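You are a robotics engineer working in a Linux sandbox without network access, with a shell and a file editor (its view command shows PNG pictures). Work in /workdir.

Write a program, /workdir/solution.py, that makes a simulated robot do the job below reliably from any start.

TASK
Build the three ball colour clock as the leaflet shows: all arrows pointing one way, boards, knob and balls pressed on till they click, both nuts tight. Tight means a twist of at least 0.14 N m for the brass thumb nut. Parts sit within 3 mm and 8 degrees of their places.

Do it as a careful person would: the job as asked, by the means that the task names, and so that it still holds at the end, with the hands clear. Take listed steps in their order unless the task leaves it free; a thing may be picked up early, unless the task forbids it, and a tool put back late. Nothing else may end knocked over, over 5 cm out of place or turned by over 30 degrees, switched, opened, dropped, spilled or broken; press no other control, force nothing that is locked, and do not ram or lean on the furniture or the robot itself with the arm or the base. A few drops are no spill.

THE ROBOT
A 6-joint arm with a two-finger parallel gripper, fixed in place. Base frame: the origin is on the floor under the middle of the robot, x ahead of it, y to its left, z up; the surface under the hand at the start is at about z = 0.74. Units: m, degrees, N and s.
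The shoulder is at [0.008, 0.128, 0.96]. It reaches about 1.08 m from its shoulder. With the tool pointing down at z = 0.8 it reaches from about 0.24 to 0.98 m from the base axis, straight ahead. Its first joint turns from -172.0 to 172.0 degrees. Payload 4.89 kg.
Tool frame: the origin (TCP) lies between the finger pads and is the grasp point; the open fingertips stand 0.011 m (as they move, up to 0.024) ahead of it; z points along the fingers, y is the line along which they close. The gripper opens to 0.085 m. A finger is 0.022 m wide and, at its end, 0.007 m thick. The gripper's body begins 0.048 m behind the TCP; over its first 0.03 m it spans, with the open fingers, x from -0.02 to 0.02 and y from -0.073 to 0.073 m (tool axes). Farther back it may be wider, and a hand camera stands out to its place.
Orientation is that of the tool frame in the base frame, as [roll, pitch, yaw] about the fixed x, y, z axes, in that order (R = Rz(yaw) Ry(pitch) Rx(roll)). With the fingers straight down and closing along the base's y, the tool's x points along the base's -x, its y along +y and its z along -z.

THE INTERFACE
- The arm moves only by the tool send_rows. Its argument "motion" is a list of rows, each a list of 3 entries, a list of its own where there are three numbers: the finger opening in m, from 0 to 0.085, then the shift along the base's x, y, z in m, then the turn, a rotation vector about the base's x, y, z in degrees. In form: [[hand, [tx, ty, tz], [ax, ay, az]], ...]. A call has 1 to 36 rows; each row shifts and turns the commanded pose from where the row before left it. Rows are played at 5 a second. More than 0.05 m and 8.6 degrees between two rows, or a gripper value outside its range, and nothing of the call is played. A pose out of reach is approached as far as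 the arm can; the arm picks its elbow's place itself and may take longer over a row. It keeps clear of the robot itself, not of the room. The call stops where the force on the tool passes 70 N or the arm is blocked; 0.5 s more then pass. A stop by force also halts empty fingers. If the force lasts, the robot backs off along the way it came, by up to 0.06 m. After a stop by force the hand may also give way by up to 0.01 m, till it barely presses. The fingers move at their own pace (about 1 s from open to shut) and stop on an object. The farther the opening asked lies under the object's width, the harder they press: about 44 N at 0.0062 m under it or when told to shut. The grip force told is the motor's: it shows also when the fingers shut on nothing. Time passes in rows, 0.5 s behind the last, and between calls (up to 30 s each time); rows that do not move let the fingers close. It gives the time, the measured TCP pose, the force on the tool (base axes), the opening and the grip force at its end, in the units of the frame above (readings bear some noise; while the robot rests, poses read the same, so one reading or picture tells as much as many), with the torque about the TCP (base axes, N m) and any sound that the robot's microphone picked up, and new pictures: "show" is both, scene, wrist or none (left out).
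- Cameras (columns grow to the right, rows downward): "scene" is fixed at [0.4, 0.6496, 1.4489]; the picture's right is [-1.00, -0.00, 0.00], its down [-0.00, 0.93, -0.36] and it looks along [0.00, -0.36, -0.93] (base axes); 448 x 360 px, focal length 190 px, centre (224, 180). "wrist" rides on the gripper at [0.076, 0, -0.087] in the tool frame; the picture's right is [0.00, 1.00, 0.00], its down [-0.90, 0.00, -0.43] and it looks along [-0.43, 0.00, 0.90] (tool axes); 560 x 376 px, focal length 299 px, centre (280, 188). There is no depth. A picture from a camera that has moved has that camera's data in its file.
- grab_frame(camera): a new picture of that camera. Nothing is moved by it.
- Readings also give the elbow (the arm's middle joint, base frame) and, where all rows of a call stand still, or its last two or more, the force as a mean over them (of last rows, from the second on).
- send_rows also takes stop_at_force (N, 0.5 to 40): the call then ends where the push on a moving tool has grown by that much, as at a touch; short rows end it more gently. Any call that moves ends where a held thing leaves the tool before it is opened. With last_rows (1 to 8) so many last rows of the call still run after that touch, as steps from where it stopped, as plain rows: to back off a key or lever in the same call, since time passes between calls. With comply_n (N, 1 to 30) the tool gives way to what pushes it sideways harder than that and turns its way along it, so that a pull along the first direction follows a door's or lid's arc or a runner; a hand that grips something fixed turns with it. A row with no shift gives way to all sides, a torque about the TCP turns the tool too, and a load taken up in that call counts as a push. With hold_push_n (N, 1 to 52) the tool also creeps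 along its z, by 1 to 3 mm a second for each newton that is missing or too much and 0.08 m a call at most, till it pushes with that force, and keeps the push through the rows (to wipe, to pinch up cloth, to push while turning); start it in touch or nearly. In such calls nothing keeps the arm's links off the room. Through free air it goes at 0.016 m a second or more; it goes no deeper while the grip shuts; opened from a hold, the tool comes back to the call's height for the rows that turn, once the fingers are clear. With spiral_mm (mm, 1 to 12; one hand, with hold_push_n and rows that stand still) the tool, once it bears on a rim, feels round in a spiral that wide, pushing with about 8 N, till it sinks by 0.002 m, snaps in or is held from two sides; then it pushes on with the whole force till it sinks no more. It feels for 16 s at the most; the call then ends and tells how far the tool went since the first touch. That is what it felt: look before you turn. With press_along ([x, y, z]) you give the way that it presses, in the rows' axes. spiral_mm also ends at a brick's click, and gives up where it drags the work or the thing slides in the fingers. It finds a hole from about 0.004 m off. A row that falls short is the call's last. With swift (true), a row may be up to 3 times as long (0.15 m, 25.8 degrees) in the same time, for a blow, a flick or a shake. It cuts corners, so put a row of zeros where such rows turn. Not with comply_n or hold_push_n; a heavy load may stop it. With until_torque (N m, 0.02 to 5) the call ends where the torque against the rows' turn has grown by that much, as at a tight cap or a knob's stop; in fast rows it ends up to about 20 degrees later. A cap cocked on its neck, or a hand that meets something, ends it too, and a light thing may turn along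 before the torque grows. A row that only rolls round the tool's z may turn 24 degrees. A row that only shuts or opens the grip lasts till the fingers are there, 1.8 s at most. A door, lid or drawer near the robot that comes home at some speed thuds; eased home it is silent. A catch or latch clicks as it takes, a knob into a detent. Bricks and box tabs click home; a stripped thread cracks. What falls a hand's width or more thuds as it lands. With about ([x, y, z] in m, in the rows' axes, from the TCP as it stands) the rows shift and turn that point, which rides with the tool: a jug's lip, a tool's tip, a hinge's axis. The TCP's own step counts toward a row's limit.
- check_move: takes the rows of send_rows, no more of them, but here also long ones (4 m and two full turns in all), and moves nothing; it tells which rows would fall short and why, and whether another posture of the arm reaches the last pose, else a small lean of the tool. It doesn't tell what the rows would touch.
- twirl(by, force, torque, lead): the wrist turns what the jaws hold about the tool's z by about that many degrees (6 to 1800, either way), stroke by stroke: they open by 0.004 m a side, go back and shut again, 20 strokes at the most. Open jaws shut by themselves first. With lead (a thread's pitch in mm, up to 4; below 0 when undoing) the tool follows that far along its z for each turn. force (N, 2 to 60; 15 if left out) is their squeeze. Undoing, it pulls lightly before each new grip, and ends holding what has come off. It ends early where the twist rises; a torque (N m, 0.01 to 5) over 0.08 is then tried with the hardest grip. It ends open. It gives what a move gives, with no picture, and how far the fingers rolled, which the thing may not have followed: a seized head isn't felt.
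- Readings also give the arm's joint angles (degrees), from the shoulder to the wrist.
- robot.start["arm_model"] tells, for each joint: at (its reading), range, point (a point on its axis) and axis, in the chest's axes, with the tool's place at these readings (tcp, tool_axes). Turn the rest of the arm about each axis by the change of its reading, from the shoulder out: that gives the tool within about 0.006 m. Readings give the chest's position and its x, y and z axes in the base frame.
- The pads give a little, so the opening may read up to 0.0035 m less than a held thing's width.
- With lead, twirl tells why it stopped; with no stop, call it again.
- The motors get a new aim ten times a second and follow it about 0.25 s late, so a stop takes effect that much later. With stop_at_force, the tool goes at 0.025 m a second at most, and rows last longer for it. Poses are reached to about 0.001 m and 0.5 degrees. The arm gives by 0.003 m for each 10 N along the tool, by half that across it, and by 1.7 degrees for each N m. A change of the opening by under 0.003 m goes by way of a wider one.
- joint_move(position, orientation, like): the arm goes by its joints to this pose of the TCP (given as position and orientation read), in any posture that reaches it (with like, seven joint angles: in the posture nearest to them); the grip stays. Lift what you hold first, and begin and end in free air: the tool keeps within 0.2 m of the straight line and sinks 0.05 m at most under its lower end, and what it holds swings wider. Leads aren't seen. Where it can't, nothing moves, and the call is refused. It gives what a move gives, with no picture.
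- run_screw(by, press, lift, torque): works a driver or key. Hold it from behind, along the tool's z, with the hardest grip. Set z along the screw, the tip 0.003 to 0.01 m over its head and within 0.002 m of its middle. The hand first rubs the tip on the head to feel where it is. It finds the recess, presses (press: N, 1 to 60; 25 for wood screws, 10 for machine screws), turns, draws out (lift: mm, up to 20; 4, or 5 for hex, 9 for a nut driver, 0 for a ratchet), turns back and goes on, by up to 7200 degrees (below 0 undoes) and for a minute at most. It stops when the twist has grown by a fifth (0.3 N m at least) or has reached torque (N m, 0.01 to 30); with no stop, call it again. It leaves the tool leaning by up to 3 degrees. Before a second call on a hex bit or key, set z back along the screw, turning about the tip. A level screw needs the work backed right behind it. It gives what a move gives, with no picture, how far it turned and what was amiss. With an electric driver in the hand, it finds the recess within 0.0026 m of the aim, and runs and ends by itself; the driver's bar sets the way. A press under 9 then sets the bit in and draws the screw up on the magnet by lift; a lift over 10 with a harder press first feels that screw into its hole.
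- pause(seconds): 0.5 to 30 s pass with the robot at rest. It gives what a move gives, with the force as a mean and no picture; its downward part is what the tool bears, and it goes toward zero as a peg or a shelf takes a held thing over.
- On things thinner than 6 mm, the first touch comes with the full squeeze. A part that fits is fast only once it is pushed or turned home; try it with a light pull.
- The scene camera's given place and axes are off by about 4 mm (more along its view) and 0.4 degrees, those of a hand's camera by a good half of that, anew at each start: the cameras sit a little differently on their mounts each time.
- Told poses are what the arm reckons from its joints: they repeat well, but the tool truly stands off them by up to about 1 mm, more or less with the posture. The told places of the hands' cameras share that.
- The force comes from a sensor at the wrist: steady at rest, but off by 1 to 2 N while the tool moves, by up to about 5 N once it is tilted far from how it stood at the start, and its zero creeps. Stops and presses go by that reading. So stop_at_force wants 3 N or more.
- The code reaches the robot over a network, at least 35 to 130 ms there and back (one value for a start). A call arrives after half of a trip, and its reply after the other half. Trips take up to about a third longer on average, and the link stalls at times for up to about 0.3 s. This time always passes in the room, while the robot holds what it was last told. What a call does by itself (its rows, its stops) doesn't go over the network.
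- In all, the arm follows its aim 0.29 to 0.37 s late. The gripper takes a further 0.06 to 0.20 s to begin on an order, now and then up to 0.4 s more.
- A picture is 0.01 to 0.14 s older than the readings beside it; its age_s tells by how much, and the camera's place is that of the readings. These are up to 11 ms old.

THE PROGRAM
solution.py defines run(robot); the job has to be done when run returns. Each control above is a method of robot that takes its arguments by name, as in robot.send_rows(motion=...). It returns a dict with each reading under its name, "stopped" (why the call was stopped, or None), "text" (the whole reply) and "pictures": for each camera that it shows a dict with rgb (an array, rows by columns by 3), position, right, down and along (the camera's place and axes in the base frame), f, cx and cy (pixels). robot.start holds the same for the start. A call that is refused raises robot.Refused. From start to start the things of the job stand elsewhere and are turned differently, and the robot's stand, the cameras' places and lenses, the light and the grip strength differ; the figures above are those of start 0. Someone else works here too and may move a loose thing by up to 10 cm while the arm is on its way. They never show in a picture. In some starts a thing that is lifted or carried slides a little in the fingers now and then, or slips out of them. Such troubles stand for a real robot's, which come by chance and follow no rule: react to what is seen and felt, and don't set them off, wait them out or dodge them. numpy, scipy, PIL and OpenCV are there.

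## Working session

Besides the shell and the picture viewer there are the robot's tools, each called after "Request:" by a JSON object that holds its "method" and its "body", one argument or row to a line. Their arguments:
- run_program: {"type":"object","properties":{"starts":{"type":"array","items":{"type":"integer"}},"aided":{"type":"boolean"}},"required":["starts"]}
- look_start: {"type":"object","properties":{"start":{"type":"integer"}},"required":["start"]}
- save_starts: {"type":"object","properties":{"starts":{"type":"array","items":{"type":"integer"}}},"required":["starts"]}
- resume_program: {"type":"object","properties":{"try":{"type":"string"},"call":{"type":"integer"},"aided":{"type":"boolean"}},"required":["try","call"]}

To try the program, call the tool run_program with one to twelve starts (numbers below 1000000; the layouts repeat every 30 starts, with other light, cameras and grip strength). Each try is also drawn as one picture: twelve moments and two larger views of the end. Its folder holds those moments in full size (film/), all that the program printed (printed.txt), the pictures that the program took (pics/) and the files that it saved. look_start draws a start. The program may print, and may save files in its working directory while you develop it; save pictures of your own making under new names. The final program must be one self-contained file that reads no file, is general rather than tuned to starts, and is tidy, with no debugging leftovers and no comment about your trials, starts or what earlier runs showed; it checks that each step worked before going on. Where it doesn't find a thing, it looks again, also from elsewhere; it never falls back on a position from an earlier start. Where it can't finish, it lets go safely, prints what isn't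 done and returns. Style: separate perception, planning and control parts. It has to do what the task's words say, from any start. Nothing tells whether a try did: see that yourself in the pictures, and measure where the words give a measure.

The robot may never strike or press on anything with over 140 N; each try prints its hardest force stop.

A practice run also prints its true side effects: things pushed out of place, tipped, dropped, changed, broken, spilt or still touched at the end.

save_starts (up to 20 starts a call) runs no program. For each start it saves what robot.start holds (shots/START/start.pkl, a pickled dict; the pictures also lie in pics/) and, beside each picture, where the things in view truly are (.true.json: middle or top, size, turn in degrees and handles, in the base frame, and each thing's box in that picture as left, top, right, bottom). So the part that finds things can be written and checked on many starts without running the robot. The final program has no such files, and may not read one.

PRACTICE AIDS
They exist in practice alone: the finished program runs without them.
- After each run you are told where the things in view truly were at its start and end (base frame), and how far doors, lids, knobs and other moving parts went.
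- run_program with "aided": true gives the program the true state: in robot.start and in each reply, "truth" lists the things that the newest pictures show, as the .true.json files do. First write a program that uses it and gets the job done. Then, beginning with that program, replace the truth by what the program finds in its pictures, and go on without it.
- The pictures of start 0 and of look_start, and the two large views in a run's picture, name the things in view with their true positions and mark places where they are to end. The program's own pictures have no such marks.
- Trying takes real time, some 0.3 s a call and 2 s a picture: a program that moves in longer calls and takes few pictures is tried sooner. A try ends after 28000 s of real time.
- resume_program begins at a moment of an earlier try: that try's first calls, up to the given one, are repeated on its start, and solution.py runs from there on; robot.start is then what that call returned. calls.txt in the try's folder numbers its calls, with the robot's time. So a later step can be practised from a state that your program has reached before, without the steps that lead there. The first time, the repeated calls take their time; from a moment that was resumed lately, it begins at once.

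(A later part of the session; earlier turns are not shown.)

```bash
cd /workdir; cat src/k_arm.py src/l_eyes.py
```

```text
# ======================================================================== control: the arm

class Trouble(Exception):
    """A step has not gone as planned; it may be tried again."""


class Arm:
    """Sends the robot's calls and keeps its last readings."""

    def __init__(self, robot):
        self.robot, self.reach = robot, Reach(robot.start)
        self.opening, self.mount, self.clicks = WIDE, Pose(), 0
        self.read(robot.start)

    def read(self, reply):
        self.pose = Pose(Rotation.from_euler("xyz", reply["orientation"], degrees=True).as_matrix(), reply["position"])
        self.width, self.torque = reply["gripper_width"], np.array(reply["ft_torque"])
        self.text, self.stopped = reply.get("text", ""), reply.get("stopped") or ""
        self.heard = " ".join(line for line in self.text.split("\n") if line.startswith("heard"))
        self.clicks += "snap" in self.heard or "click" in self.heard
        self.reply = reply  #D
        if self.heard or self.stopped and "as was asked" not in self.stopped: log("   !", self.heard, self.stopped[:90])  #D

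    def row(self, shift=(0, 0, 0), spin=(0, 0, 0)):
        return [float(self.opening), [float(s) for s in shift], [float(s) for s in spin]]

    def send(self, rows, **options):
        """Plays rows; tells whether all of them ran."""
        for i in range(0, len(rows), 36):
            self.read(self.robot.send_rows(motion=rows[i:i + 36], **options))
            if "left the tool" in self.stopped:
                raise Trouble("the part slipped out of the fingers")
            if self.stopped or "out of reach" in self.text:
                return False
        return True

    def follow(self, corners, step=0.04, **options):
        """Goes from corner to corner in straight lines, resting at each."""
        rows, here = [], self.pose
        for corner in corners:
            if max(np.divide(here.apart(corner), (0.0002, 0.15))) > 1:
                path = self.reach.path(here, corner, step, 7.5)
                rows += [self.row(b.p - a.p, turn_vector(b.R @ a.R.T)) for a, b in zip(path, path[1:])] + [self.row()]
                here = corner
        if not self.send(rows, **options):
            raise Trouble("the arm stopped on its way: %s" % (self.stopped or "out of reach"))

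    def align(self, pose):
        """Creeps to a pose close by and corrects what is left."""
        for _ in range(3):
            self.follow([pose], 0.003, stop_at_force=6)

    def push(self, depth, force, pace=0.001):
        """Goes straight down until it meets this force; tells whether it did."""
        count = max(1, int(np.ceil(depth / pace)))
        return not self.send([self.row(-Z * depth / count)] * count, stop_at_force=force)

    def rise(self, shift):
        """Moves clear by this shift, or by as much of it as the arm reaches."""
        share = next((s for s in (1, 0.7, 0.4) if self.reach.allows(self.pose.shifted(s * shift), 0.002)), 0.2)
        self.follow([self.pose.shifted(share * shift)], 0.012)

    def set_fingers(self, opening):
        self.opening = float(np.clip(opening, 0.0, WIDE))
        self.send([self.row()] * 2)

    def look(self):
        reply = self.robot.grab_frame(camera="wrist")
        self.truth = reply.get("truth", [])  #D
        return View(reply["pictures"]["wrist"], self.pose, self.width, self.mount)


# ======================================================================== control: looking

ROUNDS = (((-0.3, 0.13), (-0.3, -0.08), (0, -0.08), (0.3, -0.08), (0.3, 0.13)),
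          ((0.42, 0.16), (0.42, -0.08), (0.15, -0.1), (0.15, 0.12), (-0.15, 0.12), (-0.15, -0.1), (-0.42, -0.08),
           (-0.42, 0.16)))


class Eyes:
    """Takes the hand's camera to where it is needed, and keeps the bench up to date with what it shows."""

    def __init__(self, arm, ways):
        self.arm, self.ways, self.bench = arm, ways, ways.bench
        self.rounds = itertools.cycle(ROUNDS)
        self.checked = []

    def view(self, point, distance, slant, earlier=()):
        """A picture of a point, from another side than these earlier views."""
        arm = self.arm
        poses = self.ways.viewpoints(point, distance, arm.pose, arm.opening, [v.eye for v in earlier], slant)
        for pose in itertools.islice(poses, 10):
            route = self.ways.route(arm.pose, pose, arm.opening)
            if route:
                arm.follow(route)
                return arm.look()
        raise Trouble("there is no place to look from")

    def views(self, point, distance, slants):
        found = []
        for slant in slants:
            found.append(self.view(point, distance, slant, found))
        return found

    def tour(self):
        """Pictures of the whole bench; each tour takes them from other places than the last."""
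        return [self.view(self.bench.mat([x, y, 0]), 0.36, 10) for x, y in next(self.rounds)]

    def explore(self, scene):
        """Finds the leaflet and the base, calibrates the camera on the base, and finds the parts."""
        bench = self.bench
        views = [self.view(bench.mat([0, 0.1, 0]), 0.45, 20)]
        bench.leaflet = find_leaflet(views + [scene], bench.mat)
        self.find_base(views)
        close = self.views(bench.base([0, 0, 0.01]), 0.2, (5, 38, 38, 38, 38))
        found, self.arm.mount = calibrate(SHAPES["base"], bench.base, close, Pose())
        log("calib", found.pose.p * 1000, found.pose.yaw, found.pose.tilt, np.round(found.shares, 2), self.arm.mount.p * 1000)  #D
        if min(found.shares) < 0.25:
            raise Trouble("the pictures of the base don't agree")
        bench.base = found.pose
        views[0].mount(self.arm.mount)
        views += self.tour()
        bench.mat = find_mat(views) or bench.mat
        bench.leaflet = find_leaflet(views, bench.mat) or bench.leaflet
        self.take_stock(views, ROUND)

    def find_base(self, views):
        for again in range(3):
            found = find_base(self.tour() if again else views, self.bench.mat)
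            if found:
                self.bench.base = found
                return
        raise Trouble("the base isn't to be found")

    def take_stock(self, views, tumbled):
        """Replaces the list of loose parts by what these views show."""
        bench = self.bench
        backdrops = [Backdrop(view, bench) for view in views]
        bar = list(filter(None, [bench.missing("bar") and find_bar(backdrops, bench)]))
        bench.loose = bar + find_parts(backdrops, bench, bench.small_kinds(), bar, tumbled)
        log("stock", [(t.kind, round(t.merit, 2), round(t.pose.tilt)) for t in bench.loose])  #D

    def search(self, point, tumbled):
        """Looks round a place for parts that have come to lie there."""
        bench = self.bench
        backdrops = [Backdrop(view, bench) for view in self.views(point, 0.3, (5, 25))]
        bench.loose = [t for t in bench.loose if gap(t.middle, point) > 0.12 or is_there(backdrops, bench, t)]
        if bench.missing("bar") and not any(thing.kind == "bar" for thing in bench.loose):
            bench.loose += filter(None, [find_bar(backdrops, bench)])
        bench.loose += find_parts(backdrops, bench, bench.small_kinds(), bench.loose, tumbled, (point, 0.16))
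        log("search", [(t.kind, round(t.merit, 2), round(t.pose.tilt)) for t in bench.loose])  #D

    def inspect(self, guess, tumbled):
        """Looks closely at a part and its neighbours; gives it as it really lies, or None if it has gone."""
        bench, backdrops, found = self.bench, [], guess
        for slant in (40, 40, 40, 10) if guess.kind == "ball" else (15, 35, 35, 25):
            view = self.view(found.middle, 0.21 if guess.kind == "bar" else 0.175, slant, [b.view for b in backdrops])
            backdrops.append(Backdrop(view, bench))
            if len(backdrops) >= (3 if found.kind == "ball" else 2):
                found = examine(backdrops[-3:], bench, found, [t for t in bench.loose if t is not guess], tumbled)
                log("  inspect", guess.kind, "->", found.kind, round(found.merit, 2), "tilt", round(found.pose.tilt), against_truth(self.arm, found))  #D
                if not 0.2 < found.merit < 0.55:
                    break
        backdrops = backdrops[-3:]
        if found.kind == "ball":
            found = with_hole(found, guess, [b.view for b in backdrops])
        others = [t for t in bench.loose if t is not guess and gap(t.middle, found.middle) > 0.008]
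        bench.loose = [t for t in others if gap(t.middle, found.middle) > 0.08 or is_there(backdrops, bench, t)]
        if found.merit > 0.36:
            bench.loose.append(found)
        bench.loose += find_parts(backdrops, bench, bench.small_kinds(), bench.loose, tumbled, (found.middle, 0.08))
        self.checked.append(found)
        return found if found.merit > 0.36 else None

    def find(self, kind, tumbled):
        """A loose part of this kind, freshly seen from close by."""
        bench, self.checked = self.bench, []
        for tours in range(3):
            if tours:
                self.take_stock(self.tour(), tumbled if tours == 1 else SMALL)
            for _ in range(10):
                suspects = [t for t in bench.suspects(kind) if not any(t is seen for seen in self.checked)]
                if not suspects:
                    break
                found = self.inspect(suspects[0], tumbled)
                if found and found.kind == kind:
                    return found
                if not found and suspects[0].kind == kind:
                    self.search(suspects[0].middle, tumbled)
        raise Trouble("no %s is to be found" % kind)

    def track(self, views, others=()):
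        """Brings the base's pose up to date; tells whether these views show it about where it was."""
        for doubt in (1.0, 6.0):
            found = track_base(views, self.bench, doubt, others)
            log("  base", departure(found.pose, self.bench.base), round(found.support, 2), found.count)  #D
            if found.support > 0.4:
                self.bench.base = found.pose
                return True
        return False

    def regain_base(self):
        """Finds the base again after it may have been moved."""
        views = self.views(self.bench.base.p, 0.3, (5, 25))
        if not self.track(views):
            self.find_base(views)
            if not self.track(self.views(self.bench.base.p, 0.22, (5, 35))):
                raise Trouble("the base isn't to be found")

    def measure(self, step, pose):
        """Fits a part that should stand at this pose on the clock to two close views."""
        thing = Thing(step.kind, pose)
        views = self.views(thing.middle, 0.21 if step.kind == "bar" else 0.17, (25, 45))
        before = self.bench.base
        if not self.track(views, [thing]):
            raise Trouble("the base has moved")
        loose = 1e-3 if step.kind == "ball" else 3
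        return fit(thing.shape, self.bench.base @ before.inverse() @ pose, views, [3, 3, 3, loose, loose, 4],
                   (6, 4, 2.5, 1.5), others=self.bench.clock())
```

```bash
cd /workdir; cat src/m_hands.py src/n_job.py
```

```text
# ======================================================================== control: handling parts

TOUCH = 5.0
PRESSES = (14, 22, 32)


class Hands:
    """Takes, carries, seats and tightens parts. held is the part in the fingers, in the tool's axes."""

    def __init__(self, arm, eyes, planner):
        self.arm, self.eyes, self.planner = arm, eyes, planner
        self.ways, self.bench = planner.ways, planner.bench
        self.held = self.grasp = None

    def part(self):
        """The held part, where it is now."""
        return self.held.at(self.arm.pose @ self.held.pose)

    def go(self, pose):
        arm = self.arm
        route = self.ways.route(arm.pose, pose, arm.width, self.held)
        if not route:
            raise Trouble("there is no way to get there")
        arm.follow(route, 0.04 if self.held is None else 0.03)

    def pick(self, thing, grasp):
        """Takes a part, after a last look at it, and lifts it clear."""
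        arm, back = self.arm, backward(grasp.tool)
        arm.set_fingers(grasp.opening)
        self.go(grasp.tool.shifted(0.04 * back))
        last = fit(thing.shape, thing.pose, [arm.look()], [1.5, 1.5, 0.2, 0.2, 0.2, 1.5], (3, 2, 1.5))
        log("  last look", departure(last.pose, thing.pose), round(last.support, 2), last.count)  #D
        if last.count > 25 and last.support < 0.3:
            raise Trouble("the part is no longer there")
        tool = last.pose @ grasp.held.pose.inverse() if last.count > 25 and last.support > 0.45 else grasp.tool
        arm.align(tool.shifted(0.03 * back))
        arm.follow([tool.shifted(0.008 * back)], 0.003, stop_at_force=6)
        arm.follow([tool], 0.0015, stop_at_force=6)
        arm.follow([tool], 0.0015, stop_at_force=6)
        short = arm.pose.local(tool.p) * [1, 0, 1]
        arm.set_fingers(0.0)
        self.grasp, self.held = grasp, grasp.held.at(grasp.held.pose.shifted(short))
        log("  gripped", round(arm.width * 1000, 1), round(grasp.width * 1000, 1), arm.reply["finger_force"], arm.reply["ft_force"], short * 1000)  #D
        if not -0.0065 < arm.width - grasp.width < 0.0025:
            self.release()
            raise Trouble("the fingers didn't close on the part")
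        self.bench.loose.remove(thing)
        arm.follow([arm.pose.shifted(0.012 * Z)], 0.004)
        arm.rise(0.035 * back)
        self.check_hold()

    def check_hold(self):
        """Looks how the part sits in the fingers now; gives the view."""
        view = self.arm.look()
        if self.arm.width < self.grasp.width - 0.008:
            raise Trouble("the part slipped out of the fingers")
        pose, support = find_held(view, self.held)
        log("  held", departure(pose, self.held.pose), round(support, 2), against_truth(self.arm, self.held.at(self.arm.pose @ pose)))  #D
        if support > 0.35:
            self.held = self.held.at(pose)
        return view

    def release(self):
        """Opens the fingers a little, draws them clear, and opens them wide."""
        arm = self.arm
        arm.set_fingers(max(arm.width, self.grasp.width) + 0.007)
        self.held = None
        self.withdraw()

    def withdraw(self):
        arm = self.arm
        arm.rise(0.045 * backward(arm.pose))
        if self.ways.room([arm.pose], WIDE) < 0.005:
            arm.rise(0.03 * Z)
        arm.set_fingers(WIDE)

    def park(self):
        """Puts the held part down on the mat, as near upright as may be."""
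        arm, grasp = self.arm, self.grasp
        found = self.planner.parking(self.held, grasp.width, grasp.pitch, self.planner.free_spots(self.held))
        if not found:
            raise Trouble("there is no room to put the part down")
        log("  park", self.bench.mat.local(found[1].p), hand_parts(found[1].R), "tilt", (found[1] @ self.held.pose).tilt)  #D
        self.go(found[1].shifted(0.015 * Z))
        self.check_hold()
        arm.follow([found[1].shifted(0.006 * Z)], 0.003, stop_at_force=TOUCH)
        arm.push(0.009, 3.5, 0.0007)
        self.bench.loose.append(self.part())
        self.release()

    def hover(self, step, stance, height):
        """The tool's pose with the held part this high over its seat."""
        return (self.bench.seat(step) @ stance).shifted(height * Z) @ self.held.pose.inverse()

    def height(self, step, stance):
        return self.arm.pose.p[2] - self.hover(step, stance, 0.0).p[2]

    def aim(self, step, stance):
        """Brings the held part just over its seat, by a look at both."""
        arm, bench = self.arm, self.bench
        self.go(self.hover(step, stance, step.entry + 0.012))
        view = self.check_hold()
        if not self.eyes.track([view], [self.part()]):
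            raise Trouble("the base has moved")
        arm.align(self.hover(step, stance, step.entry + 0.004))
        log("  aimed", departure(arm.pose, self.hover(step, stance, step.entry + 0.004)))  #D

    def enter(self, step, stance):
        """Lowers the held part till it bears; tells whether it has gone onto its host, not just on top of it."""
        arm, clicks = self.arm, self.arm.clicks
        for feel in (0, 0, 3, 5):
            self.aim(step, stance)
            arm.push(step.entry + 0.006, TOUCH)
            log("  touch", round(self.height(step, stance) * 1000, 1), "entry", step.entry * 1000, arm.reply["ft_force"], against_truth(arm, None))  #D
            if feel and arm.clicks == clicks and self.height(step, stance) > step.entry - 0.0018:
                arm.send([arm.row()] * 2, hold_push_n=8, spiral_mm=feel)
                log("  spiral", round(self.height(step, stance) * 1000, 1), arm.text[-300:])  #D
            if arm.clicks > clicks or self.height(step, stance) < step.entry - 0.0018:
                return True
            arm.rise(0.01 * Z)
            if step.kind == "ball" and feel:
                break
        return False

    def press(self, clicks):
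        """Presses the held part on till it clicks; tells whether it did."""
        for force in PRESSES:
            if self.arm.clicks == clicks:
                self.arm.push(0.004 + force * 0.0005, force)
                log("  press", force, self.arm.reply["ft_force"])  #D
        return self.arm.clicks > clicks

    def thumb(self, thing):
        """Presses on a part with the shut fingertips; tells whether it clicked."""
        arm, clicks = self.arm, self.arm.clicks
        top = thing.pose(thing.shape.middle + Z * thing.shape.size[2] / 2)
        arm.set_fingers(0.0)
        for yaw in (90, -90, 0, 180):
            over = Pose(hand(self.bench.base.yaw + yaw), top + (0.008 + fingertip(0.0)) * Z)
            if self.ways.reaches(over) and self.ways.room([over], 0.0) > 0.002:
                self.go(over)
                arm.push(0.025, TOUCH)
                self.press(clicks)
                arm.rise(0.04 * Z)
                break
        arm.set_fingers(WIDE)
        return arm.clicks > clicks

    def screw(self, step):
        """Starts the held nut on its thread, runs it down and tightens it; tells whether it is tight."""
        arm, seat = self.arm, self.bench.seat(step)
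        axis = self.part().middle - arm.pose.p
        arm.send([arm.row(spin=-8 * Z)] * (NUT_TURN // 8), hold_push_n=4, about=[float(a) for a in axis])
        log("  started", (self.part().pose.p - seat.p) * 1000, arm.reply["ft_force"], arm.torque)  #D
        top = arm.pose.p[2]
        arm.set_fingers(self.grasp.width + 0.007)
        self.held = None
        arm.follow([Pose(hand(hand_parts(arm.pose.R)[0] + NUT_TURN / 2), [*seat.p[:2], top])])
        arm.align(Pose(arm.pose.R, [*seat.p[:2], top]))
        for _ in range(4):
            arm.read(arm.robot.twirl(by=1000, force=15, torque=0.12, lead=1.0))
            log("  twirl", round((top - arm.pose.p[2]) * 1000, 1), arm.stopped[:60], arm.reply["joint angles"][-1], arm.text.split("\n")[-1][:150])  #D
            if arm.stopped or top - arm.pose.p[2] > 0.008:
                break
        return "twist" in arm.stopped and top - arm.pose.p[2] > 0.0035 and self.tighten()

    def tighten(self):
        """Turns the nut between the open fingers with the hardest grip, till the wrist feels enough twist."""
        arm, reached = self.arm, 0
        for torque in (0.2, 0.2, 0.185, 0.17, 0.17, 0.16):
            start = arm.pose
            arm.set_fingers(0.0)
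            arm.send([arm.row(spin=-Z)] * 36, until_torque=torque)
            reached += "torque" in arm.stopped
            log("  tighten", torque, arm.stopped[:40], round(start.apart(arm.pose)[1], 1), arm.torque, arm.reply["finger_force"])  #D
            arm.set_fingers(self.grasp.width + 0.007)
            if reached == 2:
                break
            arm.follow([start])
        return reached > 0


# ======================================================================== the job

class Job:
    """Follows the leaflet step by step, and checks each step before going on."""

    def __init__(self, arm, mat):
        self.arm, self.bench = arm, Bench(mat)
        ways = Ways(self.bench, arm.reach)
        self.eyes, self.planner = Eyes(arm, ways), Planner(ways)
        self.hands = Hands(arm, self.eyes, self.planner)
        self.tumbled = ROUND

    def take(self, step):
        """Gets a step's part into the hand, turning it over on the mat if need be; gives its turn in the seat."""
        hands = self.hands
        for _ in range(7):
            thing = self.eyes.find(step.kind, self.tumbled)
            grasp = self.planner.plan(thing, step, self.arm.pose)
            if grasp is None:
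                thing.merit = 0.0
                raise Trouble("there is no way to take the part")
            log("  grasp", "direct" if grasp.direct else "staged", "pitch", grasp.pitch, "off", grasp.offset, "cost", round(grasp.cost, 2), "margin", round((grasp.opening - grasp.width) * 500, 1), "at", self.bench.mat.local(thing.middle))  #D
            hands.pick(thing, grasp)
            seating = grasp.direct and self.planner.seating(hands.held, grasp.width, step)
            if seating:
                return seating[1]
            hands.park()
        raise Trouble("the part doesn't come upright")

    def fit(self, step):
        """Puts one part on; raises Trouble unless it is seen to sit there."""
        hands, bench = self.hands, self.bench
        stance = self.take(step)
        clicks = self.arm.clicks
        if not hands.enter(step, stance):
            if step.kind == "ball":
                hands.held.unseen = DIRECTIONS[DIRECTIONS[:, 2] < -0.2]
            raise Trouble("the part doesn't go on")
        if step.kind == "nut":
            fast = hands.screw(step)
        else:
            fast = not step.clicks or hands.press(clicks)
        hands.release()
        if not fast and step.clicks:
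            fast = hands.thumb(Thing(step.kind, bench.seat(step)))
        found = self.eyes.measure(step, bench.seat(step) @ stance)
        log("  measured", departure(found.pose, bench.seat(step) @ stance), round(found.support, 2), "fast", fast, against_truth(self.arm, Thing(step.kind, found.pose)))  #D
        bench.fitted.append(Thing(step.kind, bench.base.inverse() @ (found.pose if found.support > 0.4 else bench.seat(step))))

    def recover(self):
        """Gets the hand empty and clear, and looks for a part that it has lost."""
        arm, hands = self.arm, self.hands
        if hands.held is not None and arm.width > hands.grasp.width - 0.008 and "left the tool" not in arm.stopped:
            arm.rise(0.015 * Z)
            hands.park()
        elif hands.held is not None:
            lost = hands.part().middle
            hands.release()
            self.tumbled = SMALL
            self.eyes.search(np.array([*lost[:2], self.bench.ground(lost)]), self.tumbled)
        elif arm.opening < WIDE:
            hands.withdraw()

    def build(self, scene):
        """Gives the steps that are not done."""
        self.eyes.explore(scene)
        for index, step in enumerate(LEAFLET):
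            for attempt in range(6):
                log(step.name, "t =", self.arm.reply["time"], "call", self.arm.robot.calls)  #D
                try:
                    if attempt:
                        self.recover()
                    self.fit(step)
                    break
                except Trouble as trouble:
                    print("%s: %s" % (step.name, trouble))
            else:
                return LEAFLET[index:]
        return []


def run(robot):
    arm = Arm(robot)
    scene = View(robot.start["pictures"]["scene"])
    job = Job(arm, find_mat([scene]))
    try:
        left = job.build(scene)
        print("Not done: " + ", ".join(step.name for step in left) if left else "The clock is built.")
        job.recover()
        arm.rise(0.08 * Z)
    except Trouble as trouble:
        print("Not done: %s" % trouble)
```

```bash
cd /workdir; cat src/a_head.py src/c_kit.py src/g_bench.py src/h_kin.py
```

```text
"""Builds the three ball colour clock with a one-armed robot.

The file has five parts: the kit's drawing, perception, planning, control and the job itself.
Lengths are in metres and angles in degrees, except in the drawings, which are in millimetres.
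"""
import functools
import itertools

import cv2
import numpy as np
from scipy import ndimage
from scipy.spatial.transform import Rotation

MM = 0.001
X, Y, Z = np.eye(3)


# ======================================================================== geometry

def unit(v):
    v = np.asarray(v, float)
    return v / np.sqrt(np.einsum("...i,...i", v, v) + 1e-24)[..., None]


def turn(vector):
    """The rotation matrix of a rotation vector in degrees."""
    return Rotation.from_rotvec(np.asarray(vector, float), degrees=True).as_matrix()


def turn_vector(R):
    return Rotation.from_matrix(R).as_rotvec(degrees=True)


def turn_between(a, b):
    """The shortest rotation that takes direction a to direction b."""
    axis = np.cross(a, b)
    if np.linalg.norm(axis) < 1e-9:
        axis = np.cross(a, X if abs(a[0]) < 0.9 else Y)
    return turn(unit(axis) * angle(a, b))


def angle(a, b):
    return float(np.degrees(np.arccos(np.clip(unit(a) @ unit(b), -1, 1))))


def heading(v):
    return float(np.degrees(np.arctan2(v[1], v[0])))


def level(yaw):
    """The level unit vector with this heading."""
    return np.array([np.cos(np.radians(yaw)), np.sin(np.radians(yaw)), 0.0])


def wrap(a):
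    return (a + 180.0) % 360.0 - 180.0


def gap(a, b):
    """The distance between two points, seen from above."""
    return float(np.hypot(a[0] - b[0], a[1] - b[1]))


class Pose:
    """A rigid placement: the columns of R are the axes, p is the origin."""

    def __init__(self, R=None, p=(0, 0, 0)):
        self.R = np.eye(3) if R is None else np.array(R, float)
        self.p = np.array(p, float)

    def __matmul__(self, other):
        return Pose(self.R @ other.R, self.R @ other.p + self.p)

    def __call__(self, points):
        return np.asarray(points, float) @ self.R.T + self.p

    def local(self, points):
        return (np.asarray(points, float) - self.p) @ self.R

    def inverse(self):
        return Pose(self.R.T, -self.R.T @ self.p)

    def shifted(self, d):
        return Pose(self.R, self.p + d)

    def turned(self, R, about=None):
        about = self.p if about is None else about
        return Pose(R @ self.R, about + R @ (self.p - about))

    def toward(self, other, share):
        return Pose(turn(share * turn_vector(other.R @ self.R.T)) @ self.R, self.p + share * (other.p - self.p))

    def apart(self, other):
        """The distance and the angle between two poses."""
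        return np.linalg.norm(other.p - self.p), np.linalg.norm(turn_vector(other.R @ self.R.T))

    @property
    def yaw(self):
        return heading(self.R[:, 0])

    @property
    def tilt(self):
        return angle(self.R[:, 2], Z)


def flat_pose(p, yaw=0.0):
    return Pose(turn(Z * yaw), p)


GROUND = (125, 120, 115)
BLACK, DARK, WHITE, STEEL = (22, 22, 24), (45, 45, 45), (215, 215, 212), (150, 150, 150)
WIDE = 0.085
LENS = Pose(turn(-25.5 * Y) @ turn(90 * Z), [0.0758, 0.0, -0.0874])


def fingertip(opening):
    """How far the fingertips stand ahead of the TCP."""
    swing = (opening / 2 + 0.0005 - 0.0055) / 0.0571
    return 0.0243 - 0.0571 * (1 - np.sqrt(1 - min(swing, 0.9) ** 2)) * 0.95


def finger_shape(opening):
    half, tip = opening / 2 / MM, fingertip(opening) / MM
    solids = [Block(0, 0, 44, 100, -120, -58)]
    for side in (-1, 1):
        solids += [Block(0, side * (half + 4), 22, 8, tip - 38, tip),
                   Block(0, side * (half + 9), 16, 10, tip - 38, tip - 14),
                   Block(0, side * (half + 10), 27, 20, -100, tip - 36),
                   Block(0, side * (half / 2 + 32), 27, 36, -100, tip - 47)]
    return Shape(solids)


def base_shape():
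    headers = [(-35, -32, 59, 41), (60, -32, 23, 19)] + [(x, 30, 21, 15) for x in (-46, 0, 46)]
    solids = [Block(0, 0, 219.4, 124.6, 0, 8.4, BLACK, BLACK), Block(0, 0, 212, 119, 8.4, 10, WHITE, BLACK)]
    solids += [Block(*header, 10, 14.6, BLACK, BLACK) for header in headers]
    solids += [Drum(x, 30, 5.4, 10, 42, (90, 90, 90), (90, 90, 90)) for x in (-96, 96)]
    marks = [arrow(-88, -76.5, -32, 9, 10, DARK), arrow(26.2, 37.7, -32, 9, 10, DARK)]
    return Shape(solids, marks + [arrow(x - 3.8, x + 4.4, 14.5, 5.6, 10, DARK) for x in (-46, 0, 46)], 2.5)


def board_shape(length, width, skirt, colour, solids, marks, spacing):
    plate = [Block(0, 0, length, width, 7.7, 9.3, colour), Block(0, 0, skirt, width, 0, 7.7, BLACK, BLACK)]
    return Shape(plate + solids, marks, spacing)


GREY, WOOD = (130, 132, 138), (175, 138, 100)
BLUE, RED, GREEN, ORANGE, BRASS = (25, 50, 120), (170, 40, 50), (20, 115, 65), (205, 115, 40), (150, 110, 25)
SLAB = Block(0, 0, 640, 280, 0, 8, GREY)
FITTINGS = ([Drum(305, 125, 10, 8, 11, STEEL)] + [Block(x, -80, 10, 60, 8, 18, WOOD) for x in (-70, 70)]
            + [Drum(x, y, 9, 8, 15, WOOD) for x, y in ((175, 85), (255, 85), (215, 10))])
SHAPES = {
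    "base": base_shape(),
    "blue": board_shape(69.8, 45.7, 64, BLUE, [Block(20, 0, 12, 12, 9.3, 14, STEEL), Drum(20, 0, 5.5, 14, 24, STEEL)],
                        [arrow(-20, -3, -11.1, 13.4, 9.3, WHITE), patch(-11.7, 8, 30.4, 7, 9.3, DARK)], 1.5),
    "red": board_shape(31.9, 23.9, 28, RED, [Drum(-7, 0, 12.2, 9.3, 11.4, STEEL, STEEL)],
                       [arrow(2.5, 13.6, -4, 8.9, 9.3, WHITE), patch(7.8, 6, 5.2, 3.9, 9.3, DARK)], 1.0),
    "green": board_shape(30.8, 19.8, 26, GREEN, [Drum(-0.5, 0, 8.3, 9.3, 11.7, WHITE, STEEL)],
                         [arrow(5.7, 14.8, 0, 7.4, 9.3, WHITE), patch(-10.7, 0, 5.1, 6.4, 9.3, DARK)], 1.0),
    "knob": Shape([Drum(0, 0, 17.2, 0, 10, ORANGE), Drum(0, 0, 16.4, 10, 14.5, ORANGE)],
                  [Mark(0, BLACK, disc=(0, 0, 6.5))], 1.0),
    "spacer": Shape([Drum(0, 0, 15.1, 0, 17.8, WHITE)], [Mark(z, DARK, disc=(0, 0, 6.5)) for z in (0, 17.8)], 1.0),
    "nut": Shape([Drum(0, 0, 21.1, 4.2, 14, BRASS), Drum(0, 0, 12, 0, 4.2, BRASS)],
                 [Mark(z, BLACK, disc=(0, 0, 6)) for z in (0, 14)], 1.0),
    "bar": Shape([Block(0, 0, 216, 38, 0, 5, BLACK, BLACK)]
                 + [Drum(x, 0, d, z0, z1, top, STEEL) for x in (-46, 0, 46)
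                    for d, z0, z1, top in ((9.4, 5, 11, STEEL), (6, 11, 14, WHITE))], [], 2.0),
    "peg": Shape([Drum(0, 0, 9.4, 5, 11, STEEL)], [], 0.5),
    "ball": Shape([Globe(39.7, WHITE)], [], 1.5),
    "mat": Shape([SLAB] + FITTINGS, [], 6.0),
    "slab": Shape([SLAB], [], 6.0),
    "fittings": Shape(FITTINGS, [], 6.0),
    "page": Shape([Block(0, 148.5, 420, 297, -2, 0, WHITE)], [], 8.0),
    "leaflet": Shape([Block(0, 148.5, 424, 300, -12, 1), Block(0, 90, 424, 180, -172, 1)], [], 8.0),
    "back": Shape([Block(0, 400, 1200, 500, 0, 275)], [], 50.0),
    "wall": Shape([Block(675, 0, 200, 2000, -100, 900)], [], 100.0),
}
BOARDS, ROUND = ("red", "blue", "green"), ("knob", "spacer", "nut")
SMALL = BOARDS + ROUND + ("ball",)
TABLE_HEIGHT, MAT_TOP, LEAFLET_LEAN = 0.74, 0.008, 63.0


class Step:
    """A part's seat on its host, how far over the seat it first meets the host, and whether it clicks home."""

    def __init__(self, name, kind, host, seat, entry, clicks):
        self.name, self.kind, self.host, self.clicks = name, kind, host, clicks
        self.seat, self.entry = flat_pose(np.array(seat) * MM), entry * MM


SIDES = (("left", -1), ("right", 1))
ROW = (("left", -46), ("middle", 0), ("right", 46))
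LEAFLET = ([Step("red board", "red", "base", (60, -32, 10), 7, True),
            Step("blue board", "blue", "base", (-35, -32, 10), 7, True)]
           + [Step(name + " green board", "green", "base", (x, 30, 10), 7, True) for name, x in ROW]
           + [Step("knob", "knob", "blue", (20, 0, 14.5), 9.5, True)]
           + [Step(name + " spacer", "spacer", "base", (96 * side, 30, 10), 33, False) for name, side in SIDES]
           + [Step("bar", "bar", "base", (0, 30, 28), 15, False)]
           + [Step(name + " nut", "nut", "base", (96 * side, 30, 33), 10, False) for name, side in SIDES]
           + [Step(name + " ball", "ball", "bar", (x, 0, 24.5), 9.5, True) for name, x in ROW])


# ======================================================================== planning: the bench and the room round the hand

class Thing:
    """Something on the bench or in the hand. The merit tells how well the pictures bear it out.

    A ball's hole is taken to lie at its -z; if it doesn't, unseen holds the directions where it may still be.
    """

    def __init__(self, kind, pose, shape=None, merit=1.0, unseen=None):
        self.kind, self.pose, self.shape, self.merit = kind, pose, shape or SHAPES[kind], merit
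        self.unseen = unseen

    def at(self, pose):
        return Thing(self.kind, pose, self.shape, self.merit, self.unseen)

    @property
    def middle(self):
        return self.pose(self.shape.middle)


class Bench:
    """What is known of the bench. The mat's axes: x along it, y away from the robot, the origin on the table."""

    def __init__(self, mat):
        self.mat, self.leaflet, self.base = mat, None, None
        self.fitted, self.loose = [], []

    @property
    def table(self):
        return self.mat.p[2]

    def ground(self, point):
        on_mat = SLAB.distance(self.mat.local(point) * [1, 1, 0] + MM * Z) < 0
        return self.table + MAT_TOP * on_mat

    def clock(self):
        """The base and the parts on it."""
        if self.base is None:
            return []
        return [Thing("base", self.base)] + [Thing(part.kind, self.base @ part.pose) for part in self.fitted]

    def host(self, step):
        return next(thing for thing in self.clock() if thing.kind == step.host)

    def seat(self, step):
        return self.host(step).pose @ step.seat

    def missing(self, kind):
        """How many parts of a kind are still to go on."""
        return sum(step.kind == kind for step in LEAFLET[len(self.fitted):])

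    def small_kinds(self):
        return [kind for kind in SMALL if self.missing(kind)]

    def suspects(self, kind):
        """The loose things that may be of this kind: those taken for it, then those of which there are too many."""
        kinds = [thing.kind for thing in self.loose]
        spare = [t for t in self.loose if t.kind != kind and kinds.count(t.kind) > self.missing(t.kind)]
        own = [t for t in self.loose if t.kind == kind]
        return sorted(own, key=lambda t: -t.merit) + sorted(spare, key=lambda t: t.merit)

    def fittings(self):
        """The rails and pegs on the mat."""
        return Thing("fittings", self.mat)

    def fixtures(self):
        behind = Thing("back", self.mat) if self.leaflet is None else Thing("leaflet", self.leaflet)
        return [Thing("mat", self.mat), Thing("wall", self.mat), behind]

    def things(self):
        return self.fixtures() + self.clock() + self.loose

    def near(self, point, radius):
        return [t for t in self.things() if t.shape.distance(t.pose.local([point]), 0.0)[0] < radius]

    def distance(self, points, things):
        found = points[..., 2] - self.table
        for thing in things:
            found = np.minimum(found, thing.shape.distance(thing.pose.local(points)))
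        return found


@functools.lru_cache(64)
def hand_balls(opening):
    """The hand as balls in the tool's axes: their middles and radii."""
    half, tip = opening / 2, fingertip(opening)
    rows = [(0.0, 7.0, 11.0), (5.0, 7.5, 11.0), (10.0, 8.0, 11.0), (15.0, 12.0, 11.0), (22.0, 14.0, 11.0),
            (30.0, 14.0, 11.0)]
    balls = [(x * MM, side * (half + y * MM), tip - back * MM, 0.0) for back, thick, wide in rows for side in (-1, 1)
             for x in np.linspace(-wide, wide, 6) for y in (0.0, thick)]
    for side, x in itertools.product((-1, 1), (-0.006, 0.006)):
        balls += [(x, side * (half + 0.011), tip - 0.045, 0.011), (x, side * (half / 2 + 0.036), tip - 0.060, 0.014),
                  (x, side * (half / 2 + 0.036), tip - 0.080, 0.015)]
    balls += [(0, y, -0.068, 0.021) for y in (-0.02, 0, 0.02)] + [(0, 0, z, 0.043) for z in (-0.11, -0.15, -0.19)]
    balls += [(0.082, y, -0.099, 0.024) for y in (-0.025, 0, 0.025)]
    return np.array(balls)[:, :3], np.array(balls)[:, 3]


def stacked(poses, points):
    """The same points at many poses."""
    return points @ np.array([pose.R.T for pose in poses]) + np.array([pose.p for pose in poses])[:, None]


# ======================================================================== planning: the arm's reach and its ways

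HAND_DOWN = np.diag([-1.0, 1.0, -1.0])
HEADROOM = 0.054


def hand(yaw, pitch=0.0):
    """The hand's axes. Its camera looks toward yaw; the fingers lean that way by pitch."""
    return turn(Z * yaw) @ turn(-Y * pitch) @ HAND_DOWN


def hand_parts(R):
    """Splits the hand's axes into a yaw and a lean (a level rotation vector) that follows it."""
    lean = turn_between(-Z, R[:, 2])
    return heading(-(lean.T @ R)[:, 0]), turn_vector(lean)


class Reach:
    """The arm's links, taken from the robot's own model, and its joint angles for a pose of the tool."""

    def __init__(self, start):
        model = start["arm_model"]
        points, chest = np.array(model["point"]), np.array(start["chest position"])
        self.pivot = chest + points[0]
        out = level(model["at"][0])
        side = np.cross(Z, out)
        shoulder, elbow, wrist, neck = ([(points[i] - points[0]) @ out, points[i][2]] for i in (1, 3, 4, 5))
        self.upper = np.linalg.norm(np.subtract(elbow, shoulder))
        self.fore = np.linalg.norm(np.subtract(wrist, elbow))
        tcp, along = np.array(model["tcp"]), np.array(model["tool_axes"])[:, 2]
        self.offset = (points[5] - points[0]) @ side
        self.tool = (tcp - points[5]) @ along
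        self.knuckle = np.linalg.norm(tcp - self.tool * along - points[5] - ((tcp - points[5]) @ side) * side) \
            + np.linalg.norm(np.subtract(neck, wrist))
        self.ranges = np.delete(np.array(model["range"]), 2, 0)

    def solve(self, pose):
        """The six joint angles, the length left before the arm is straight, and the two wrist points."""
        centre = pose.p - self.tool * pose.R[:, 2] - self.pivot
        swing = heading(centre) - np.degrees(np.arcsin(min(1.0, self.offset / max(np.hypot(*centre[:2]), 1e-6))))
        out, side = level(swing), level(swing + 90)
        link = unit(np.cross(pose.R[:, 2], side))
        wrist = centre - self.knuckle * link
        span = np.hypot(wrist @ out, wrist[2])
        bend = np.arccos(np.clip((span ** 2 - self.upper ** 2 - self.fore ** 2) / (2 * self.upper * self.fore), -1, 1))
        raised = np.arctan2(wrist @ out, wrist[2]) - np.arctan2(self.fore * np.sin(bend),
                                                                self.upper + self.fore * np.cos(bend))
        nod = np.degrees(raised + bend - np.arctan2(link @ out, link[2])) + 90
        roll = np.degrees(np.arctan2(pose.R[:, 1] @ link, -pose.R[:, 0] @ link))
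        joints = np.array([swing, np.degrees(raised), np.degrees(bend), nod, angle(pose.R[:, 2], side), roll])
        return joints, self.upper + self.fore - span, self.pivot + np.array([centre, wrist - self.offset * side])

    def allows(self, pose, spare=0.012):
        joints, slack, _ = self.solve(pose)
        inside = (joints > self.ranges[:, 0] + 3) & (joints < self.ranges[:, 1] - 3)
        return bool(inside.all() and slack > spare and 25 < joints[4] < 155 and joints[2] < 150)

    def path(self, start, end, step=0.02, swing=8.0):
        """Poses from start to end: straight, eased at the ends, the hand turning the way its last joint allows."""
        (yaw0, lean0), (yaw1, lean1) = hand_parts(start.R), hand_parts(end.R)
        first, last = self.solve(start)[0], self.solve(end)[0]
        rough = (last[0] - last[5]) - (first[0] - first[5])
        sweep = rough + wrap(yaw1 - yaw0 - rough)
        n = int(np.ceil(max(np.linalg.norm(end.p - start.p) / step,
                            (abs(sweep) + np.linalg.norm(lean1 - lean0)) / swing, 1)))
        return [Pose(turn(lean0 + s * (lean1 - lean0)) @ hand(yaw0 + s * sweep), start.p + s * (end.p - start.p))
                for s in np.concatenate([[0], (np.arange(n) + 0.5) / n, [1]])]


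class Ways:
    """Finds poses and ways that the arm reaches with room to spare."""

    def __init__(self, bench, reach):
        self.bench, self.reach = bench, reach

    def room(self, poses, opening, things=None):
        """The least distance between the hand and the things on the bench at these poses."""
        middles, radii = hand_balls(round(opening, 4))
        things = self.bench.things() if things is None else things
        return (self.bench.distance(stacked(poses, middles), things) - radii).min()

    def height(self, pose, opening, load=None):
        """How far the hand, and the thing that it holds, are over the table."""
        middles, radii = hand_balls(round(opening, 4))
        lowest = (pose(middles)[:, 2] - radii).min()
        if load is not None:
            lowest = min(lowest, pose(load.pose(load.shape.skin))[:, 2].min())
        return lowest - self.bench.table

    def reaches(self, pose, spare=0.012):
        """Whether the arm gets there, with its wrist clear of the wall and the leaflet."""
        wrist = self.reach.solve(pose)[2]
        return self.reach.allows(pose, spare) and self.bench.distance(wrist, self.bench.fixtures()).min() > 0.066

    def free(self, poses, opening, load, margin):
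        """Whether the hand, and the thing that it holds, keep that far from all else at these poses."""
        if self.room(poses, opening) < margin:
            return False
        if load is None:
            return True
        return self.bench.distance(stacked(poses, load.pose(load.shape.skin)), self.bench.things()).min() > margin

    def hop(self, start, end, opening, load):
        """The corners of the lowest way up, across and down."""
        lowest = min(start.p[2], end.p[2])
        if gap(start.p, end.p) > 0.02 or start.apart(end)[1] > 10:
            short = [pose.p[2] + HEADROOM - self.height(pose, opening, load) for pose in (start, end)]
            lowest = max(lowest, *short)
        for z in np.arange(lowest, 1.12, 0.01):
            corners = [start] + [pose.shifted(max(0.0, z - pose.p[2]) * Z) for pose in (start, end)] + [end]
            across = self.reach.path(*corners[1:3])
            if self.free(across, opening, load, 0.009):
                return corners[1:] if all(self.reaches(pose, 0.003) for pose in across) else None
        return None

    def route(self, start, end, opening, load=None):
        """The corners of a way from start to end, by a place over the mat if need be; None if there is none."""
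        direct = self.hop(start, end, opening, load)
        if direct:
            return direct
        for z, y, pose in itertools.product((0.87, 0.95, 1.04), (-0.03, -0.12, 0.05), (start, end)):
            via = Pose(hand(hand_parts(pose.R)[0]), self.bench.mat([0, y, z - self.bench.table]))
            first = self.hop(start, via, opening, load)
            second = first and self.hop(via, end, opening, load)
            if second:
                return first + second
        return None

    def viewpoints(self, point, distance, now, opening, earlier=(), slant=20.0):
        """Poses from which the hand's camera sees a point well, and from another side than these earlier eyes."""
        found = []
        facing = hand_parts(now.R)[0]
        for yaw, pitch, longer in itertools.product(range(0, 360, 30), (-30, -15, 0, 15, 25), (1.0, 1.25, 1.6)):
            R = hand(self.bench.mat.yaw + yaw, pitch)
            pose = Pose(R, point - R @ LENS(unit([0, -0.17, 1]) * distance * longer))
            back = pose(LENS.p) - point
            alike = sum(max(0.0, 45 - angle(back, eye - point)) for eye in earlier)
            cost = abs(angle(back, Z) - slant) / 20 + 4 * (longer - 1) + alike / 8
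            found.append((cost + abs(wrap(self.bench.mat.yaw + yaw - facing)) / 180, pose))
        for _, pose in sorted(found, key=lambda f: f[0]):
            sight = point + np.linspace(0.25, 1, 12)[:, None] * (pose(LENS.p) - point)
            if self.reaches(pose) and self.room([pose], opening) > 0.02 and self.height(pose, opening) > HEADROOM \
                    and self.bench.distance(sight, self.bench.fixtures()).min() > 0.005:
                yield pose
```

```bash
cd /workdir; cat src/i_grasp.py; cat dev/dbg.py dev/ed.py
```

```text
# ======================================================================== planning: grasps and places

PITCHES = (0, -8, 8, -16, 16, -25, 25, -35, 35, -45, -55, -65)
OFFSETS = {"ball": (0,), "peg": (0,), "bar": (0, -12, 12), "blue": (0, -6, 6, -14, 14, -24, 24)}
LOWEST_TIP = {"bar": -0.003, "peg": 0.0014, "knob": 0.0035, "spacer": 0.004, "nut": 0.0035}
MOST_LEAN = {"bar": 13, "nut": 3}
MOST_OFFSET = {"bar": 0.013, "blue": 0.007, "nut": 0.0}
NUT_TURN = 200


class Grasp:
    """A way to take a part: the tool's pose, the part's width between the pads, and how awkward it is."""

    def __init__(self, thing, tool, width, pitch, offset, cost):
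        self.tool, self.width, self.pitch, self.offset, self.cost = tool, width, pitch, offset, cost
        self.held = thing.at(tool.inverse() @ thing.pose)
        self.opening, self.direct = width, False


def backward(tool):
    """The way out from a grasp: between straight up and back along the fingers, and square to the closing line."""
    way = Z - tool.R[:, 2]
    return unit(way - (way @ tool.R[:, 1]) * tool.R[:, 1])


def grip_axes(thing):
    """The axes in which the fingers can take a part: they close along y, and z is its uppermost side."""
    R, axis = thing.pose.R, thing.pose.R[:, 2]
    if thing.kind in BOARDS + ("bar", "peg"):
        top = np.abs(R[2]).argmax()
        up = R[:, top] * np.sign(R[2, top])
        lines = [sign * R[:, i] for i in (0, 1) if i != top and thing.shape.size[i] < WIDE for sign in (-1, 1)]
    elif thing.kind == "ball" or abs(axis[2]) > 0.55:
        up = Z if thing.kind == "ball" else axis * np.sign(axis[2])
        lines = [turn(up * a) @ level(heading(axis) + 90) for a in range(0, 360, 15)]
    else:
        up = unit(Z - axis[2] * axis)
        lines = [turn(up * a) @ axis for a in range(0, 360, 90)]
    return [Pose(np.column_stack([np.cross(line, up), line, up]), thing.middle) for line in lines]


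def pad_contact(thing, axes):
    """In these axes: a part's width, the height of its foot, and the points of it that a pad can touch."""
    skin = axes.local(thing.pose(thing.shape.skin))
    low, high = np.maximum(skin.min(0), -0.04), np.minimum(skin.max(0), 0.04)
    plane = np.stack(np.meshgrid(spread(low[0], high[0], MM), high[1] + 0.003, spread(low[2], high[2], MM / 2)), -1)
    plane = plane.reshape(-1, 3)
    away = thing.shape.distance(thing.pose.local(axes(plane)))
    return 2 * (high[1] + 0.003 - away.min()), low[2], plane[away < away.min() + 0.15 * MM] * [1, 0, 1]


def grasps(thing, handle=None):
    """All the ways to take a part, or a handle on it, if nothing else were there; the handiest first."""
    found, handle = [], handle or thing
    offsets = OFFSETS.get(handle.kind, (0, -3, 3, -6, 6, -9, 9))
    spare = LOWEST_TIP.get(handle.kind, 0.002) if handle.pose.tilt < 60 else 0.0016
    for axes in grip_axes(handle):
        width, foot, contact = pad_contact(handle, axes)
        centre, lowest, options = contact.mean(0), foot + spare, []
        for pitch in PITCHES:
            R, sin = hand(0, pitch), abs(np.sin(np.radians(pitch)))
            tip = centre + R[:, 2] * min(0.009, (lowest - centre[2]) * R[2, 2] + 0.006 * sin)
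            tip[2] = max(tip[2], lowest + 0.011 * sin)
            for offset, higher in itertools.product(offsets, (0, 1.5, 3, 4.5, 6)):
                place = tip + np.array([offset, 0, higher]) * MM
                on_pad = (contact - place) @ R
                covered = ((np.abs(on_pad[:, 0]) < 0.0095) & (on_pad[:, 2] < -0.001)).sum()
                options.append((covered, pitch, offset * MM, higher, Pose(R, place - R[:, 2] * fingertip(width))))
        most = max(option[0] for option in options)
        for covered, pitch, offset, higher, tool in options:
            if covered >= most * (0.95 if thing.kind == "ball" else 0.3):
                tool = axes @ tool
                cost = (3 * (1 - covered / most) + 0.1 * higher + 5 * abs(offset) / min(0.05, thing.shape.size[0])
                        + angle(tool.R[:, 2], -Z) / 40 + abs(tool.R[2, 1]) + abs(pitch) / 40)
                found.append(Grasp(thing, tool, width, pitch, offset, cost))
    return sorted(found, key=lambda grasp: grasp.cost)


def disorder(thing):
    """How far a part still has to be turned over, in degrees; for a ball with a lost hole, to bring that in sight."""
    if thing.unseen is not None:
        return float(np.degrees(np.arccos(np.clip(thing.unseen @ thing.pose.R[2], -1, 1))).mean())
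    return min(thing.pose.tilt, 180 - thing.pose.tilt) if thing.kind == "spacer" else thing.pose.tilt


def upright_in(held):
    """Whether a held part can be brought upright with the fingers leaning no more than its seat allows."""
    lean = angle(held.pose.R[:, 2], -Z)
    lean = min(lean, 180 - lean) if held.kind == "spacer" else lean
    return lean < MOST_LEAN.get(held.kind, 27) and held.unseen is None


class Planner:
    """Chooses how to take a part, and how to hold the hand where it is seated or put down."""

    def __init__(self, ways):
        self.ways, self.bench, self.reach = ways, ways.bench, ways.reach

    def plan(self, thing, step, now):
        """A grasp that serves for seating the part; else one for putting it down in a better way; else None."""
        options, around, spots = grasps(thing), self.bench.near(thing.middle, 0.3), self.free_spots(thing)
        for direct, limit in ((True, 6.0), (False, 30.0)):
            best = None
            if thing.kind == "bar" and not direct:
                options = grasps(thing, Thing("peg", thing.pose))
            for grasp in itertools.takewhile(lambda g: g.cost < limit, options):
                if direct and (abs(grasp.offset) > MOST_OFFSET.get(thing.kind, 0.0035) or not upright_in(grasp.held)):
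                    continue
                cost = grasp.cost + abs(wrap(hand_parts(grasp.tool.R)[0] - hand_parts(now.R)[0])) / 600
                cost += self.squeeze_in(grasp, thing, around, limit - cost)
                if cost < limit:
                    after = (self.seating(grasp.held, grasp.width, step) if direct
                             else self.parking(grasp.held, grasp.width, grasp.pitch, spots, limit - cost))
                    if after and cost + after[0] < limit:
                        best, limit, grasp.direct = grasp, cost + after[0], direct
            if best:
                return best
        return None

    def squeeze_in(self, grasp, thing, around, budget):
        """Sets how wide the fingers come to a grasp; gives how awkward that is, inf if there is no room."""
        tool = grasp.tool
        if budget <= 0 or not self.ways.reaches(tool, 0.004):
            return np.inf
        others = [t for t in around if t is not thing]
        if self.ways.room([tool], grasp.width, others) < MM or not self.can_rise(tool):
            return np.inf
        sideways = [level(heading(tool.R[:, 1]) + a) for a in range(0, 360, 90)]
        for margin, slop, cost in ((0.006, 0.003, 0.0), (0.004, 0.002, 0.4), (0.003, 0.001, 1.2), (0.002, 0.0, 2.5)):
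            grasp.opening = min(WIDE, grasp.width + 2 * margin)
            way_in = [tool.shifted(d * backward(tool)) for d in (0, 0.006, 0.015, 0.03, 0.05)]
            astray = [tool.shifted(slop * way) for way in sideways]
            if cost < budget and self.ways.room(astray, grasp.opening, others) > MM \
                    and self.ways.room(way_in, grasp.opening, around) > MM:
                return cost
        return np.inf

    def can_rise(self, tool):
        return self.ways.reaches(tool.shifted(0.065 * Z), 0.004)

    def can_release(self, tool, width, things):
        return (self.ways.reaches(tool, 0.004) and self.can_rise(tool)
                and min(self.ways.room([tool], width + more, things) for more in (0, 0.008)) > 0.8 * MM)

    def seating(self, held, width, step):
        """How awkward it is to seat a held part, and its best turn in the seat; None if it can't be done so."""
        seat = self.bench.seat(step)
        spins = (0,) if held.kind in BOARDS else (0, 180) if held.kind == "bar" else range(0, 360, 15)
        if not upright_in(held):
            return None
        over, found = Pose().turned(turn(180 * X * (held.pose.R[2, 2] > 0)), held.shape.middle), []
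        for spin in spins:
            stance = flat_pose([0, 0, 0], spin) @ over
            tool = seat @ stance @ held.pose.inverse()
            cost = angle(tool.R[:, 2], -Z) / 25 + 2 * gap(tool(LENS.p), self.bench.base.p) + 4 * abs(tool.R[2, 1])
            found.append((cost, stance, tool))
        around = self.bench.near(seat.p, 0.3)
        for cost, stance, tool in sorted(found, key=lambda f: f[0]):
            if self.can_release(tool, width, around) and (held.kind != "nut" or self.can_screw(tool, width, around)):
                return cost, stance
        return None

    def can_screw(self, tool, width, things):
        turned = [tool.turned(turn(-a * Z)) for a in range(0, NUT_TURN + 21, 20)]
        return self.reach.solve(tool)[0][5] < 150 - NUT_TURN and self.ways.room(turned, width + 0.008, things) > MM

    def free_spots(self, thing):
        """Places on the mat with room to put a part down and take it again, each with how awkward it is."""
        grid = np.stack(np.meshgrid(np.arange(-0.27, 0.28, 0.015), np.arange(-0.11, 0.11, 0.015), MAT_TOP), -1)
        grid = grid.reshape(-1, 3)
        others = [t for t in self.bench.things() if t is not thing and t.kind != "mat"] + [self.bench.fittings()]
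        points = self.bench.mat(grid)
        clear = np.min([t.shape.distance(t.pose.local(points)) for t in others], 0) - thing.shape.size[0] / 2
        inset = ([0.32, 0.14] - np.abs(grid[:, :2])).min(1) - min(0.04, thing.shape.size[0] / 2)
        cost = (np.maximum(0.05 - clear, 0) + np.maximum(0.035 - inset, 0)) * 40 + np.linalg.norm(points[:, :2], axis=1)
        spots = []
        for i in np.argsort(cost):
            if (clear[i] > 0.004 or thing.kind == "bar") and all(gap(points[i], p) > 0.04 for _, p in spots):
                spots.append((cost[i] - cost.min(), points[i]))
        return spots[:40 if thing.kind == "bar" else 10]

    def parking(self, held, width, pitch, spots, budget=np.inf):
        """How awkward it is to put a held part down on the mat, turned as near upright as may be, and the tool's
        pose there; None if there is no room."""
        found, away = [], self.bench.mat.R[:, 1]
        for leaning in PITCHES:
            pose = Pose(hand(0, leaning))
            if held.kind != "ball" and (leaning - pitch) % 90:
                continue
            if self.ways.height(pose, width) < (pose @ held.pose)(held.shape.skin)[:, 2].min() - self.bench.table + MM:
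                continue
            left = disorder(held.at(pose @ held.pose))
            for yaw in range(0, 360, 30):
                R = hand(self.bench.mat.yaw + yaw, leaning)
                foot_toward_robot = (1 + R @ held.pose.R[:, 2] @ away) / 2 * (left > 20 and held.unseen is None)
                found += [(left / 8 + abs(leaning) / 50 + foot_toward_robot + cost, R, point) for cost, point in spots]
        for cost, R, point in sorted(found, key=lambda f: f[0]):
            if cost >= budget:
                break
            part = lying(held.kind, R @ held.pose.R, point, point[2])
            tool = Pose(R, part.p - R @ held.pose.p)
            if self.ways.reaches(tool, 0.03):
                around = self.bench.near(point, 0.3)
                beside = [t for t in around if t.kind != "mat"] + [self.bench.fittings()]
                if self.bench.distance(part(held.shape.skin), beside).min() > 0.004 \
                        and self.can_release(tool, width, around):
                    return cost, tool
        return None




import pickle, time
np.set_printoptions(precision=2, suppress=True, linewidth=200)
NAMES={'clock':'base','black':'bar','cream':'spacer','blue':'blue','red':'red','green':'green','orange':'knob','brass':'nut','white':'ball'}
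def log(*a):
    print(*[round(float(x),2) if isinstance(x,(float,np.floating)) else x for x in a], file=LOG, flush=True)
def against_truth(arm, thing):
    if thing is None: return ''
    c=[t for t in arm.truth if NAMES.get(t['name'].split()[0])==thing.kind]
    if not c: return ''
    t=min(c,key=lambda t:np.linalg.norm(thing.middle-t['centre']))
    return 'T: %s yaw %.0f tilt %s'%(np.round((thing.middle-t['centre'])*1000,1), wrap(thing.pose.yaw-t['yaw']) if thing.kind in BOARDS+('bar',) else 0, t['tilt'])
class Rec:
    def __init__(s,robot): s.r=robot; s.start=robot.start; s.Refused=robot.Refused; s.log=[s.strip(robot.start)]; s.calls=0
    def strip(s,o):
        o=dict(o); o['pictures']={k:{a:b for a,b in v.items() if a!='rgb'} for k,v in (o.get('pictures') or {}).items()}; return o
    def __getattr__(s,name):
        def call(**k):
            o=getattr(s.r,name)(**k); s.calls+=1; s.log.append((name,k,s.strip(o))); return o
        return call
_run=run
def run(robot):
    global LOG, print
    LOG=open('log.txt','w'); rec=Rec(robot); t0=time.process_time(); import builtins
    def print(*a,**k):
        builtins.print(*a,**k)
        if 'file' not in k: builtins.print('>>>',*a,file=LOG)
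    try: _run(rec)
    except Exception:
        import traceback; print(traceback.format_exc()[-900:])
    finally:
        pickle.dump(rec.log,open('log.pkl','wb')); print('cpu',round(time.process_time()-t0),'calls',rec.calls); LOG.close()
def edit(f,pairs):
    f='/workdir/src/'+f; s=open(f).read()
    for a,b in pairs:
        assert a in s,(f,a)
        s=s.replace(a,b)
    open(f,'w').write(s)
def block(f,a,b,new):
    f='/workdir/src/'+f; s=open(f).read(); i=s.index(a); j=s.index(b,i) if b else len(s)
    open(f,'w').write(s[:i]+new+s[j:])
```

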